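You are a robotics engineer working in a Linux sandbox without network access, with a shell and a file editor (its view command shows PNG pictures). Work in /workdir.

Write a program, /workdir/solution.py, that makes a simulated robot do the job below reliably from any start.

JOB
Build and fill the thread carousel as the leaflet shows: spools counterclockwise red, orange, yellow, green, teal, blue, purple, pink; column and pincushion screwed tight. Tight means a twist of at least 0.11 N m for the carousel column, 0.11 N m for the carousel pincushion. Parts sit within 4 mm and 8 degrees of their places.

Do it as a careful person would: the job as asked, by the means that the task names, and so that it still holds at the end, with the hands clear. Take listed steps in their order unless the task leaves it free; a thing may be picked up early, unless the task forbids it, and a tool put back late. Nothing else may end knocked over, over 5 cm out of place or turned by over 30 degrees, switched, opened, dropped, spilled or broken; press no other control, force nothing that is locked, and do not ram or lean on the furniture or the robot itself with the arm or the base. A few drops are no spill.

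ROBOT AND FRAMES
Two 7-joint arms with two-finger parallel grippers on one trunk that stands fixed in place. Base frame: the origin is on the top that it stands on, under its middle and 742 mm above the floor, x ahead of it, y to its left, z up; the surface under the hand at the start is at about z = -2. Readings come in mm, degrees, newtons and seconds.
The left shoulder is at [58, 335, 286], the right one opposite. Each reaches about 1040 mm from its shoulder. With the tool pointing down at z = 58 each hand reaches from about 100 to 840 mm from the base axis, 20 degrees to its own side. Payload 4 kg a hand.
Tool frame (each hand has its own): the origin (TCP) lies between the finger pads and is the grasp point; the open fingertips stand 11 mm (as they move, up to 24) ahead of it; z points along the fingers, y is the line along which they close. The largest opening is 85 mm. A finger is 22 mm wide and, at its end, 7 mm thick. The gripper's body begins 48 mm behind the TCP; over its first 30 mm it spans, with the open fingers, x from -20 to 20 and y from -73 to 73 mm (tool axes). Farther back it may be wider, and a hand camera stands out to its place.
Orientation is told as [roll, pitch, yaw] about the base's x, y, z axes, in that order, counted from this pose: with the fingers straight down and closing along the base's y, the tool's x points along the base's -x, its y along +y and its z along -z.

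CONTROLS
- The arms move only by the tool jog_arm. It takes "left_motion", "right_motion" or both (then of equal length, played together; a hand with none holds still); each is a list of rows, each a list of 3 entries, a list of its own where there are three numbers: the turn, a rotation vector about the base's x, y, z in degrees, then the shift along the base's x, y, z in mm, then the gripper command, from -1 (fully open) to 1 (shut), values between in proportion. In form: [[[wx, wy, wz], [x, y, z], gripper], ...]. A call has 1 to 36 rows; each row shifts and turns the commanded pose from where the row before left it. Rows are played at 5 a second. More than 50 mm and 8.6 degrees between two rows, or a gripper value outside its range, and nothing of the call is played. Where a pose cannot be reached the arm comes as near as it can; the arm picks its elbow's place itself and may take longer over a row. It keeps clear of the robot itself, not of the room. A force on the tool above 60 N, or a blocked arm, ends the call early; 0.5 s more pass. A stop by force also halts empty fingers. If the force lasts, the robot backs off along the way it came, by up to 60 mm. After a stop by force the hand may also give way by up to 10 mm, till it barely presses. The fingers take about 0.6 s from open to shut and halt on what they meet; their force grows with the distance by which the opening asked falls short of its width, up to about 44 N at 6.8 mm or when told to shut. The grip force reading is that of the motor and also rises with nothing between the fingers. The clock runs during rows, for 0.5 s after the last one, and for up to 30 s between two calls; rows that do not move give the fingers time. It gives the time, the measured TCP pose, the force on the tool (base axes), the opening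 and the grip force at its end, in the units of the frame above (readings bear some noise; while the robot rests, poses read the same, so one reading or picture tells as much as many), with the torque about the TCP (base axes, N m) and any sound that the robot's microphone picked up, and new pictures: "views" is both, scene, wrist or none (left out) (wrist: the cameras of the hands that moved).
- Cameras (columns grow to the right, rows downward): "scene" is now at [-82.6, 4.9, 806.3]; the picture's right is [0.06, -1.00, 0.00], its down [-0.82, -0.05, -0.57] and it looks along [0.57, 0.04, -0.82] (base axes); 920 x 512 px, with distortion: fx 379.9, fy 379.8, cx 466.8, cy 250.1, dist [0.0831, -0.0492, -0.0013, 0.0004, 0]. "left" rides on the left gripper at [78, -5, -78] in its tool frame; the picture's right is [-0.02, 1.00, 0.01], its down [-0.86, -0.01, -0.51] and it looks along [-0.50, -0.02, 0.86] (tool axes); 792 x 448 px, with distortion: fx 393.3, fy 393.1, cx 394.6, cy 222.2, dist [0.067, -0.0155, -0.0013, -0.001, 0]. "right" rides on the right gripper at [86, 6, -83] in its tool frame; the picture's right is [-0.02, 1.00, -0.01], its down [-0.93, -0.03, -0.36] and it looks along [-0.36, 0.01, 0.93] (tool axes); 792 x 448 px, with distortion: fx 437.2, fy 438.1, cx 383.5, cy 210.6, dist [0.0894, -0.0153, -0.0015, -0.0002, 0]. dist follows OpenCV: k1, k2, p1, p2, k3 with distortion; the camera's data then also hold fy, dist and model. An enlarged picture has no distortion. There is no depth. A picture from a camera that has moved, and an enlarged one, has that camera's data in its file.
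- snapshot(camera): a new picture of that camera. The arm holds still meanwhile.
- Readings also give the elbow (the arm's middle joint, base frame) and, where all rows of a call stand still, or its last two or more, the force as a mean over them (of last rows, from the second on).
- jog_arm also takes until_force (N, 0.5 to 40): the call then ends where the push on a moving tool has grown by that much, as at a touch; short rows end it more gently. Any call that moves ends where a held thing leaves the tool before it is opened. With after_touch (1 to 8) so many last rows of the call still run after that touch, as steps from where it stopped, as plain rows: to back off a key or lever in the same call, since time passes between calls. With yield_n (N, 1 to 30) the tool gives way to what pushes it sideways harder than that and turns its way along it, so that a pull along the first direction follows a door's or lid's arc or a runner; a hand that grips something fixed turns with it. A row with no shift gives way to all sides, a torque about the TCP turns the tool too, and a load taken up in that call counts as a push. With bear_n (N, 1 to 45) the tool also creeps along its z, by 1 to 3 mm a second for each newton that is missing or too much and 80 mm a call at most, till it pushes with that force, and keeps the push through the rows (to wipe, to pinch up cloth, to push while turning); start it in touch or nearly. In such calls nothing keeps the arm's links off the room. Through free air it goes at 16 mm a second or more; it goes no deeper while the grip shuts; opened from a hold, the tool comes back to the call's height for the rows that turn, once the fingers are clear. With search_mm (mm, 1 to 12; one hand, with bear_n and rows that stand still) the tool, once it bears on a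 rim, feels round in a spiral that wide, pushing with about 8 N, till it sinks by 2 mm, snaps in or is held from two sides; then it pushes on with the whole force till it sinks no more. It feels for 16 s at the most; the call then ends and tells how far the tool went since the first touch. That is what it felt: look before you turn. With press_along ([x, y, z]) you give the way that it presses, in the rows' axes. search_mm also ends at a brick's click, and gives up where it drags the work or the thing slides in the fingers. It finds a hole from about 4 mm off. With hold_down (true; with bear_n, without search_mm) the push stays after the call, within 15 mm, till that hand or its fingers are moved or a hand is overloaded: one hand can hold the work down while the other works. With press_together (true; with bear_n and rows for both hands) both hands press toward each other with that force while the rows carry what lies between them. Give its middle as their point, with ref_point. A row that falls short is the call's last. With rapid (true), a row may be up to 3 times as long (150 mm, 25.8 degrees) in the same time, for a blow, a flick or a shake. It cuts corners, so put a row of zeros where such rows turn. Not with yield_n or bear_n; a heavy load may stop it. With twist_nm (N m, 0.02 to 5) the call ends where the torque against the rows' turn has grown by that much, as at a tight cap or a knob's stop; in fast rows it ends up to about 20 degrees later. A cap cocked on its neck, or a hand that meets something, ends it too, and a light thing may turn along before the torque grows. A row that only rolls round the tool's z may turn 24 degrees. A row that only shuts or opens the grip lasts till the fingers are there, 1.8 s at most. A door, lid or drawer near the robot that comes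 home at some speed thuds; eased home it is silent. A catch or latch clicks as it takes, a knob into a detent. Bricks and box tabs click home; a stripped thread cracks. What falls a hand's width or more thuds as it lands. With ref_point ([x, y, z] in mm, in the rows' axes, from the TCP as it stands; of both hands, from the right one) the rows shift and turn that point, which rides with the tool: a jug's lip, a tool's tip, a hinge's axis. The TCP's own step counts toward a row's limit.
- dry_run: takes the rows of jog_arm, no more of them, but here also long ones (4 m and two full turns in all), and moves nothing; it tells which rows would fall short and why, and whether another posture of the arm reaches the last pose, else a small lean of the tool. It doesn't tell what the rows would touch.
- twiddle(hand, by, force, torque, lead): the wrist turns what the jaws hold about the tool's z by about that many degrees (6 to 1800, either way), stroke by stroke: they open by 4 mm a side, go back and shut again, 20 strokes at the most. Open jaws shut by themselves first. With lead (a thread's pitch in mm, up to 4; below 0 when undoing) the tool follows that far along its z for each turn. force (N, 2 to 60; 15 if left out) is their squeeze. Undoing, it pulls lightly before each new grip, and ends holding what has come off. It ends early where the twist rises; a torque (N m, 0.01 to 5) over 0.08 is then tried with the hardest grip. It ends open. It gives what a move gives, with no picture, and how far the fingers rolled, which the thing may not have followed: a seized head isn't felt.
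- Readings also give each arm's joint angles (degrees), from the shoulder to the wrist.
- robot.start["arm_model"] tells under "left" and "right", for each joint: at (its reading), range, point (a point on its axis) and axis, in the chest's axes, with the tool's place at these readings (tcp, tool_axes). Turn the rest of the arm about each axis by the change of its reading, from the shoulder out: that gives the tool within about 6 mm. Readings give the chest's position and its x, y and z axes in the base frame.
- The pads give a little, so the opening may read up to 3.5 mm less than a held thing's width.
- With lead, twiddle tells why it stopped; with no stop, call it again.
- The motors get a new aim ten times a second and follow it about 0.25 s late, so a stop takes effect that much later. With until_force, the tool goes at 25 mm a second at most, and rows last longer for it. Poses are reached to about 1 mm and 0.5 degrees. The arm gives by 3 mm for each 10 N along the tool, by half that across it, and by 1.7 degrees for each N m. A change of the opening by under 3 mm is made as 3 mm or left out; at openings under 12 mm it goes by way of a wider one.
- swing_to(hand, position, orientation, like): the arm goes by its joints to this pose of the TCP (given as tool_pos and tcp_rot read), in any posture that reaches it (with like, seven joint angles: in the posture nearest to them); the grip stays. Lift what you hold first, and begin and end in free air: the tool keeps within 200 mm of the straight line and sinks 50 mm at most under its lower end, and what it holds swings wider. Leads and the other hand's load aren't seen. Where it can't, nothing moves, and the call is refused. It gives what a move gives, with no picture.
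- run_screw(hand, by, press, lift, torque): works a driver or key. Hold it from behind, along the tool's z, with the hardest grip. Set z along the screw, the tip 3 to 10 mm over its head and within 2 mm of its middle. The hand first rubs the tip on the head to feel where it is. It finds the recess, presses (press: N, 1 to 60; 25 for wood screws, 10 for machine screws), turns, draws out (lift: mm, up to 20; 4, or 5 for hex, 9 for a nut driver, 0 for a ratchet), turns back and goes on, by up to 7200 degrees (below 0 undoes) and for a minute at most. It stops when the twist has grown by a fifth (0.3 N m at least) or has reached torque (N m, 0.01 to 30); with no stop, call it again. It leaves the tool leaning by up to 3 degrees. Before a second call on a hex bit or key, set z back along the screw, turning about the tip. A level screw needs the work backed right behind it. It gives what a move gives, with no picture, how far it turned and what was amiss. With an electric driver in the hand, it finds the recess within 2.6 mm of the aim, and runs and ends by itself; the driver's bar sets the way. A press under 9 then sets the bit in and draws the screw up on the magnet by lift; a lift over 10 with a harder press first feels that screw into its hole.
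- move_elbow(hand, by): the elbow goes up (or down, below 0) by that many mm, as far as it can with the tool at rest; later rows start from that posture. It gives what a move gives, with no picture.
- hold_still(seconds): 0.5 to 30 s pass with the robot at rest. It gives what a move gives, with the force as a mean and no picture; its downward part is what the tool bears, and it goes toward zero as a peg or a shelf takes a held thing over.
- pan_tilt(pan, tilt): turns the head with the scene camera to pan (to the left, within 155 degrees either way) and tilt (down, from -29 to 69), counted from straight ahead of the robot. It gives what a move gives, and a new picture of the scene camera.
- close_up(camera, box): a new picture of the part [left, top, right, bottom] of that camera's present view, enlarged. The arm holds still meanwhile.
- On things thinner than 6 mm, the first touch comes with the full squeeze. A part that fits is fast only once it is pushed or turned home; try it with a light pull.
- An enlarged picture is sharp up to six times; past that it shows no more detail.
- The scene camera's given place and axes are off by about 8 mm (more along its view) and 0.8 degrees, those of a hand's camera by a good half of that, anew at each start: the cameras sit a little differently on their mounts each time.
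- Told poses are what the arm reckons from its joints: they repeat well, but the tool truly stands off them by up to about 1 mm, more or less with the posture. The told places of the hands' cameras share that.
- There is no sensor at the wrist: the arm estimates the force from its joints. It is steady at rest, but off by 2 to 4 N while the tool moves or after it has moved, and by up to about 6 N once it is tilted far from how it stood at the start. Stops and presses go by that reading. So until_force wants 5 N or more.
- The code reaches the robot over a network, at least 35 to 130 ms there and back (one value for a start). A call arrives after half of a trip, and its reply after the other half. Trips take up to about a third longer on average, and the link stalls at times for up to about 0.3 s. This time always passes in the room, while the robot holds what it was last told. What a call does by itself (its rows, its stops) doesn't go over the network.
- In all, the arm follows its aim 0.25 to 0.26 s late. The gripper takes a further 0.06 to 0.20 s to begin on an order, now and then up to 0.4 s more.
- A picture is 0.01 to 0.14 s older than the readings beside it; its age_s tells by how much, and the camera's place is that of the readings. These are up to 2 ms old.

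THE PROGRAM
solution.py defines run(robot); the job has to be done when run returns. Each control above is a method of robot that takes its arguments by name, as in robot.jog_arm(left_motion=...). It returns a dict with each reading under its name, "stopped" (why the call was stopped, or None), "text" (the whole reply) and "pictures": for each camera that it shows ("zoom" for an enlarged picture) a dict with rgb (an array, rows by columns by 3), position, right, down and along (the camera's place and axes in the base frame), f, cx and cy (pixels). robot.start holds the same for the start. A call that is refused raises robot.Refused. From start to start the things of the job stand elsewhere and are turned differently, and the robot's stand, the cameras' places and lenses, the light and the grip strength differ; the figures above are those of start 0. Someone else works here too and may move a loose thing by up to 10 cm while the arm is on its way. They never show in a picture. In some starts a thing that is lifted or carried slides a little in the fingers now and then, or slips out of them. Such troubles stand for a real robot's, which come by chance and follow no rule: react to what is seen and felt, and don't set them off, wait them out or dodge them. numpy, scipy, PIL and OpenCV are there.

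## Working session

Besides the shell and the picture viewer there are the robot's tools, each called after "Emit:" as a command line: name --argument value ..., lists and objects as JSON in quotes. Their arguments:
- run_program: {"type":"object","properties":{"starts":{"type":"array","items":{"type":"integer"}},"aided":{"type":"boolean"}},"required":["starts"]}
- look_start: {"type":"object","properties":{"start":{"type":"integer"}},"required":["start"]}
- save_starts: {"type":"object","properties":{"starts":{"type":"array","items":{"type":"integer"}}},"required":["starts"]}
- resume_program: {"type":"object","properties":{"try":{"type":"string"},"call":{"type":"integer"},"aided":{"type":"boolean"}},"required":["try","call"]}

Start 0 reads:
time: 0.0
left_tool_pos: [523.4, 242.5, 273.5]
left_tcp_rot: [-0.1, 0.0, 0.1]
left_wrist_force: [0.0, -0.1, 0.0]
left_torque: [0.01, 0.01, 0.0]
left_opening: 85.1
left_finger_force: 0.0
left_joint angles: [-22.3, 34.4, -56.9, 81.2, 28.7, 79.6, 144.9]
left_elbow: [273.0, 425.9, 635.9]
right_tool_pos: [429.3, -164.2, 305.8]
right_tcp_rot: [0.0, 0.0, 0.0]
right_wrist_force: [0.1, 0.0, 0.0]
right_torque: [0.01, -0.01, -0.04]
right_opening: 85.1
right_finger_force: 0.1
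right_joint angles: [-8.5, 19.0, -44.6, 89.6, 13.6, 77.0, 142.4]
right_elbow: [190.8, -357.0, 685.1]
chest position: [0.0, -0.0, 285.6]
chest axes: [[1.0, 0.0, 0.0], [0.0, 1.0, 0.0], [0.0, 0.0, 1.0]]
head pan, tilt: [3.6, 55.4]
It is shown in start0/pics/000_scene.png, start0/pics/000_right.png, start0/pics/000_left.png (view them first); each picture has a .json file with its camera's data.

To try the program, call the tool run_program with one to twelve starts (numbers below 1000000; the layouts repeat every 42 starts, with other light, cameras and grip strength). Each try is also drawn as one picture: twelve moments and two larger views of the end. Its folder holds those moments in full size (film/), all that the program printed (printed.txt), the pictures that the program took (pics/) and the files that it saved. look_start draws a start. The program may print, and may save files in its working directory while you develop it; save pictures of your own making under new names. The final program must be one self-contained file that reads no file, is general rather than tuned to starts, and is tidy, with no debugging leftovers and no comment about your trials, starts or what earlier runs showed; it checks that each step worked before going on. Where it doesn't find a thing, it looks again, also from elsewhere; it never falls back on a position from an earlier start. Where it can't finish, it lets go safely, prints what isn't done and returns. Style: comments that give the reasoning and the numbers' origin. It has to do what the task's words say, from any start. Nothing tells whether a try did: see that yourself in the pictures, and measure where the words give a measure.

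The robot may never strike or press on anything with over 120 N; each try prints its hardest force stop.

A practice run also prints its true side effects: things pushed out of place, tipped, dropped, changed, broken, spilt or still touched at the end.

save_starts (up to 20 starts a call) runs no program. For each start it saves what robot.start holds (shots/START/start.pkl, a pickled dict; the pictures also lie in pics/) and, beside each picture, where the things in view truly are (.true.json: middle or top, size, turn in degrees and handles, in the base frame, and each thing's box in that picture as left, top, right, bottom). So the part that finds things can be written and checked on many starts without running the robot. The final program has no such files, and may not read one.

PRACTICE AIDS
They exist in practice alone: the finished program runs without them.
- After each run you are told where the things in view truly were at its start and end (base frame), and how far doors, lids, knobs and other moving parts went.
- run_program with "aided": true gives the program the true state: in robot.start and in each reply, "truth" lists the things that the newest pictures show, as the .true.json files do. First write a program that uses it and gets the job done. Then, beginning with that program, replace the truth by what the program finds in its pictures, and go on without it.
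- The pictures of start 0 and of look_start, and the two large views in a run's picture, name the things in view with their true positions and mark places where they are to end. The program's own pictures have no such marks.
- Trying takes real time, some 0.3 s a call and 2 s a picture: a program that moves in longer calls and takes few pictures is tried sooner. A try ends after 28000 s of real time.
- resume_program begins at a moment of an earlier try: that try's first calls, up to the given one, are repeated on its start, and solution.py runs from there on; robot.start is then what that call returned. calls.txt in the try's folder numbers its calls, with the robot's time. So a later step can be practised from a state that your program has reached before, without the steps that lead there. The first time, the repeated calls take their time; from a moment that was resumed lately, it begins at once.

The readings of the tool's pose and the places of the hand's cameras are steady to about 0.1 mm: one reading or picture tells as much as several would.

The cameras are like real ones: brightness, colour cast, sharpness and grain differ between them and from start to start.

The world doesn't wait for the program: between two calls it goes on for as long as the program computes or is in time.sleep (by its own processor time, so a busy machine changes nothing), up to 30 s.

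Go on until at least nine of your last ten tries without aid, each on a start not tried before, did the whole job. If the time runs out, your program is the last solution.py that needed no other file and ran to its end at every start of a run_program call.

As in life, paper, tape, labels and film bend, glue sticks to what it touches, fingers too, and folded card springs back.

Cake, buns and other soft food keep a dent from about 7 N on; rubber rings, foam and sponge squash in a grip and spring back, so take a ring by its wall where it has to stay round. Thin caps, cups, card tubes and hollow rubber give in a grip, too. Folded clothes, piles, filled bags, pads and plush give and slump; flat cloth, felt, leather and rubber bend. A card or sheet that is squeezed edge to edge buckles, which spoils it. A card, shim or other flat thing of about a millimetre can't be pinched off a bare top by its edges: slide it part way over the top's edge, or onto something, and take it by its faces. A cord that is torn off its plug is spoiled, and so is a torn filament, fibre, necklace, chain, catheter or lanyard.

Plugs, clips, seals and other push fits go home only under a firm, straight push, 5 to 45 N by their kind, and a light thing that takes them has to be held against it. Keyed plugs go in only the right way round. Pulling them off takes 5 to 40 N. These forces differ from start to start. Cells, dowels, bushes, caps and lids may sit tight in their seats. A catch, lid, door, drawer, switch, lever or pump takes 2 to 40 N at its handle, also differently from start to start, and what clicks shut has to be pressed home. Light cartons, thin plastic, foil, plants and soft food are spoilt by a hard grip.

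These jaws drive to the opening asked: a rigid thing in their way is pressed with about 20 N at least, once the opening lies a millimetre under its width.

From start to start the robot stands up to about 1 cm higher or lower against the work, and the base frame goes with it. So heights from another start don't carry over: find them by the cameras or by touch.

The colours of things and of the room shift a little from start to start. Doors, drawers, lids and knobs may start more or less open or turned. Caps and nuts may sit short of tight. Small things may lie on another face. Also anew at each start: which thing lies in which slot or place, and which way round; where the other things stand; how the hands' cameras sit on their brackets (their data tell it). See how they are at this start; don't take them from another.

```bash
cd /workdir; ls -laR . | head -50; cat start0/pics/*.json; nproc; free -g
```

```text
.:
total 16
drwxr-xr-x  4 agent agent 4096 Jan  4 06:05 .
drwxr-xr-x 22 root  root  4096 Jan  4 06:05 ..
drwxr-xr-x  2 agent agent 4096 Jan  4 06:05 pics
drwxr-xr-x  3 agent agent 4096 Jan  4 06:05 start0

./pics:
total 8
drwxr-xr-x 2 agent agent 4096 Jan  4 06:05 .
drwxr-xr-x 4 agent agent 4096 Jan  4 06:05 ..

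./start0:
total 12
drwxr-xr-x 3 agent agent 4096 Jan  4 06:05 .
drwxr-xr-x 4 agent agent 4096 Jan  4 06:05 ..
drwxr-xr-x 2 agent agent 4096 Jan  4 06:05 pics

./start0/pics:
total 1504
drwxr-xr-x 2 agent agent   4096 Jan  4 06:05 .
drwxr-xr-x 3 agent agent   4096 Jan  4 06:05 ..
-rw-r--r-- 1 agent agent    274 Jan  1  1970 000_left.json
-rw-r--r-- 1 agent agent 384282 Jan  1  1970 000_left.png
-rw-r--r-- 1 agent agent    275 Jan  1  1970 000_right.json
-rw-r--r-- 1 agent agent 422011 Jan  1  1970 000_right.png
-rw-r--r-- 1 agent agent    271 Jan  1  1970 000_scene.json
-rw-r--r-- 1 agent agent 705015 Jan  1  1970 000_scene.png
{"position": [446.1, 237.2, 351.7], "right": [0.0214, 0.9997, -0.0109], "down": [0.8638, -0.013, 0.5037], "along": [0.5033, -0.0202, -0.8639], "f": 393.3, "cx": 394.6, "cy": 222.2, "fy": 393.1, "dist": [0.067, -0.0155, -0.0013, -0.001, 0], "model": "radial", "age_s": 0.036}{"position": [344.5, -160.1, 388.5], "right": [0.0232, 0.9996, 0.0141], "down": [0.932, -0.0268, 0.3617], "along": [0.3618, 0.0047, -0.9322], "f": 437.2, "cx": 383.5, "cy": 210.6, "fy": 438.1, "dist": [0.0894, -0.0153, -0.0015, -0.0002, 0], "model": "radial", "age_s": 0.032}{"position": [-82.6, 4.9, 806.3], "right": [0.0624, -0.998, 0.0], "down": [-0.8217, -0.0514, -0.5676], "along": [0.5665, 0.0354, -0.8233], "f": 379.9, "cx": 466.8, "cy": 250.1, "fy": 379.8, "dist": [0.0831, -0.0492, -0.0013, 0.0004, 0], "model": "radial", "age_s": 0.024}2
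               total        used        free      shared  buff/cache   available
Mem:               3           0           3           0           0           3
Swap:              0           0           0
```

View /workdir/start0/pics/000_scene.png

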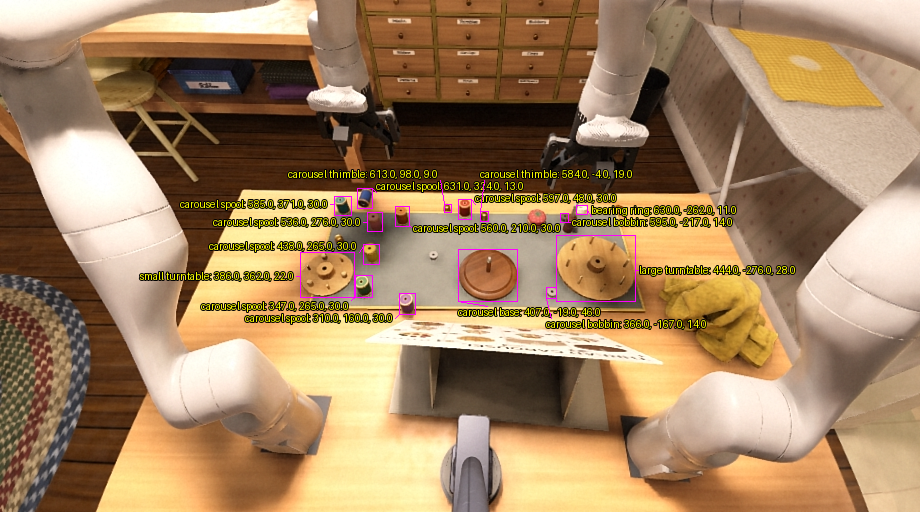

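View /workdir/start0/pics/000_right.png

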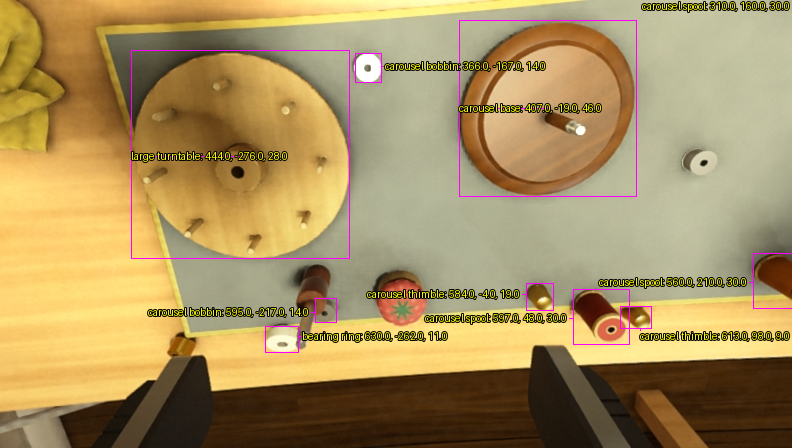

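View /workdir/start0/pics/000_left.png

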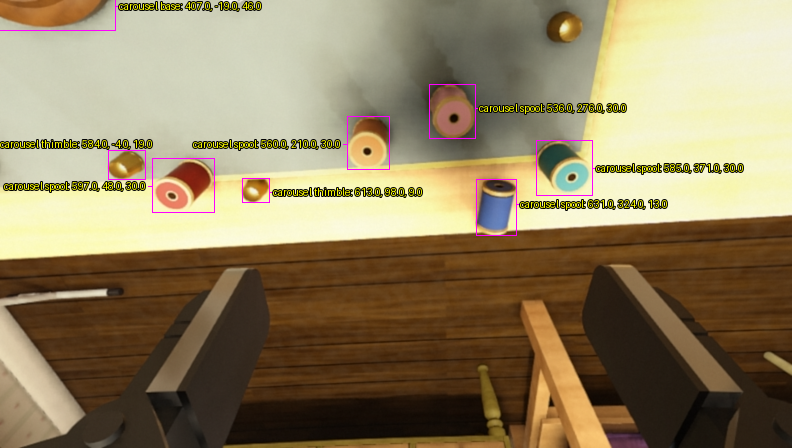

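Emit:
save_starts --starts '[0,1,2,3,4,5,6,7,8,9,10,11,12,13,14,15,16,17,18,19]'

```text
shots/0: start.pkl, pics/000_scene.true.json, pics/000_right.true.json, pics/000_left.true.json
shots/1: start.pkl, pics/000_scene.true.json, pics/000_right.true.json, pics/000_left.true.json
shots/2: start.pkl, pics/000_scene.true.json, pics/000_right.true.json, pics/000_left.true.json
shots/3: start.pkl, pics/000_scene.true.json, pics/000_right.true.json, pics/000_left.true.json
shots/4: start.pkl, pics/000_scene.true.json, pics/000_right.true.json, pics/000_left.true.json
shots/5: start.pkl, pics/000_scene.true.json, pics/000_right.true.json, pics/000_left.true.json
shots/6: start.pkl, pics/000_scene.true.json, pics/000_right.true.json, pics/000_left.true.json
shots/7: start.pkl, pics/000_scene.true.json, pics/000_right.true.json, pics/000_left.true.json
shots/8: start.pkl, pics/000_scene.true.json, pics/000_right.true.json, pics/000_left.true.json
shots/9: start.pkl, pics/000_scene.true.json, pics/000_right.true.json, pics/000_left.true.json
shots/10: start.pkl, pics/000_scene.true.json, pics/000_right.true.json, pics/000_left.true.json
shots/11: start.pkl, pics/000_scene.true.json, pics/000_right.true.json, pics/000_left.true.json
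shots/12: start.pkl, pics/000_scene.true.json, pics/000_right.true.json, pics/000_left.true.json
shots/13: start.pkl, pics/000_scene.true.json, pics/000_right.true.json, pics/000_left.true.json
shots/14: start.pkl, pics/000_scene.true.json, pics/000_right.true.json, pics/000_left.true.json
shots/15: start.pkl, pics/000_scene.true.json, pics/000_right.true.json, pics/000_left.true.json
shots/16: start.pkl, pics/000_scene.true.json, pics/000_right.true.json, pics/000_left.true.json
shots/17: start.pkl, pics/000_scene.true.json, pics/000_right.true.json, pics/000_left.true.json
shots/18: start.pkl, pics/000_scene.true.json, pics/000_right.true.json, pics/000_left.true.json
shots/19: start.pkl, pics/000_scene.true.json, pics/000_right.true.json, pics/000_left.true.json
```

Emit:
look_start --start 1

```text
time: 0.0
left_tool_pos: [436.6, 323.8, 322.8]
left_tcp_rot: [0.2, -0.1, -0.1]
left_wrist_force: [0.1, 0.0, 0.0]
left_torque: [-0.01, 0.01, 0.0]
left_opening: 85.1
left_finger_force: 0.1
left_joint angles: [-52.2, 37.2, -93.1, 91.6, 37.3, 90.7, 138.9]
left_elbow: [203.0, 533.9, 625.0]
right_tool_pos: [457.1, -52.5, 273.5]
right_tcp_rot: [0.1, -0.1, 0.0]
right_wrist_force: [0.0, 0.0, 0.0]
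right_torque: [0.01, 0.0, 0.0]
right_opening: 85.1
right_finger_force: 0.1
right_joint angles: [25.4, 26.4, -14.9, 79.5, 6.8, 74.9, 139.5]
right_elbow: [230.1, -255.9, 664.0]
chest position: [-0.1, 0.0, 285.9]
chest axes: [[1.0, 0.0, 0.0], [0.0, 1.0, 0.0], [0.0, 0.0, 1.0]]
head pan, tilt: [7.5, 56.6]
pictures: runs/002_start1/pics/000_scene.png, runs/002_start1/pics/000_right.png, runs/002_start1/pics/000_left.png
```

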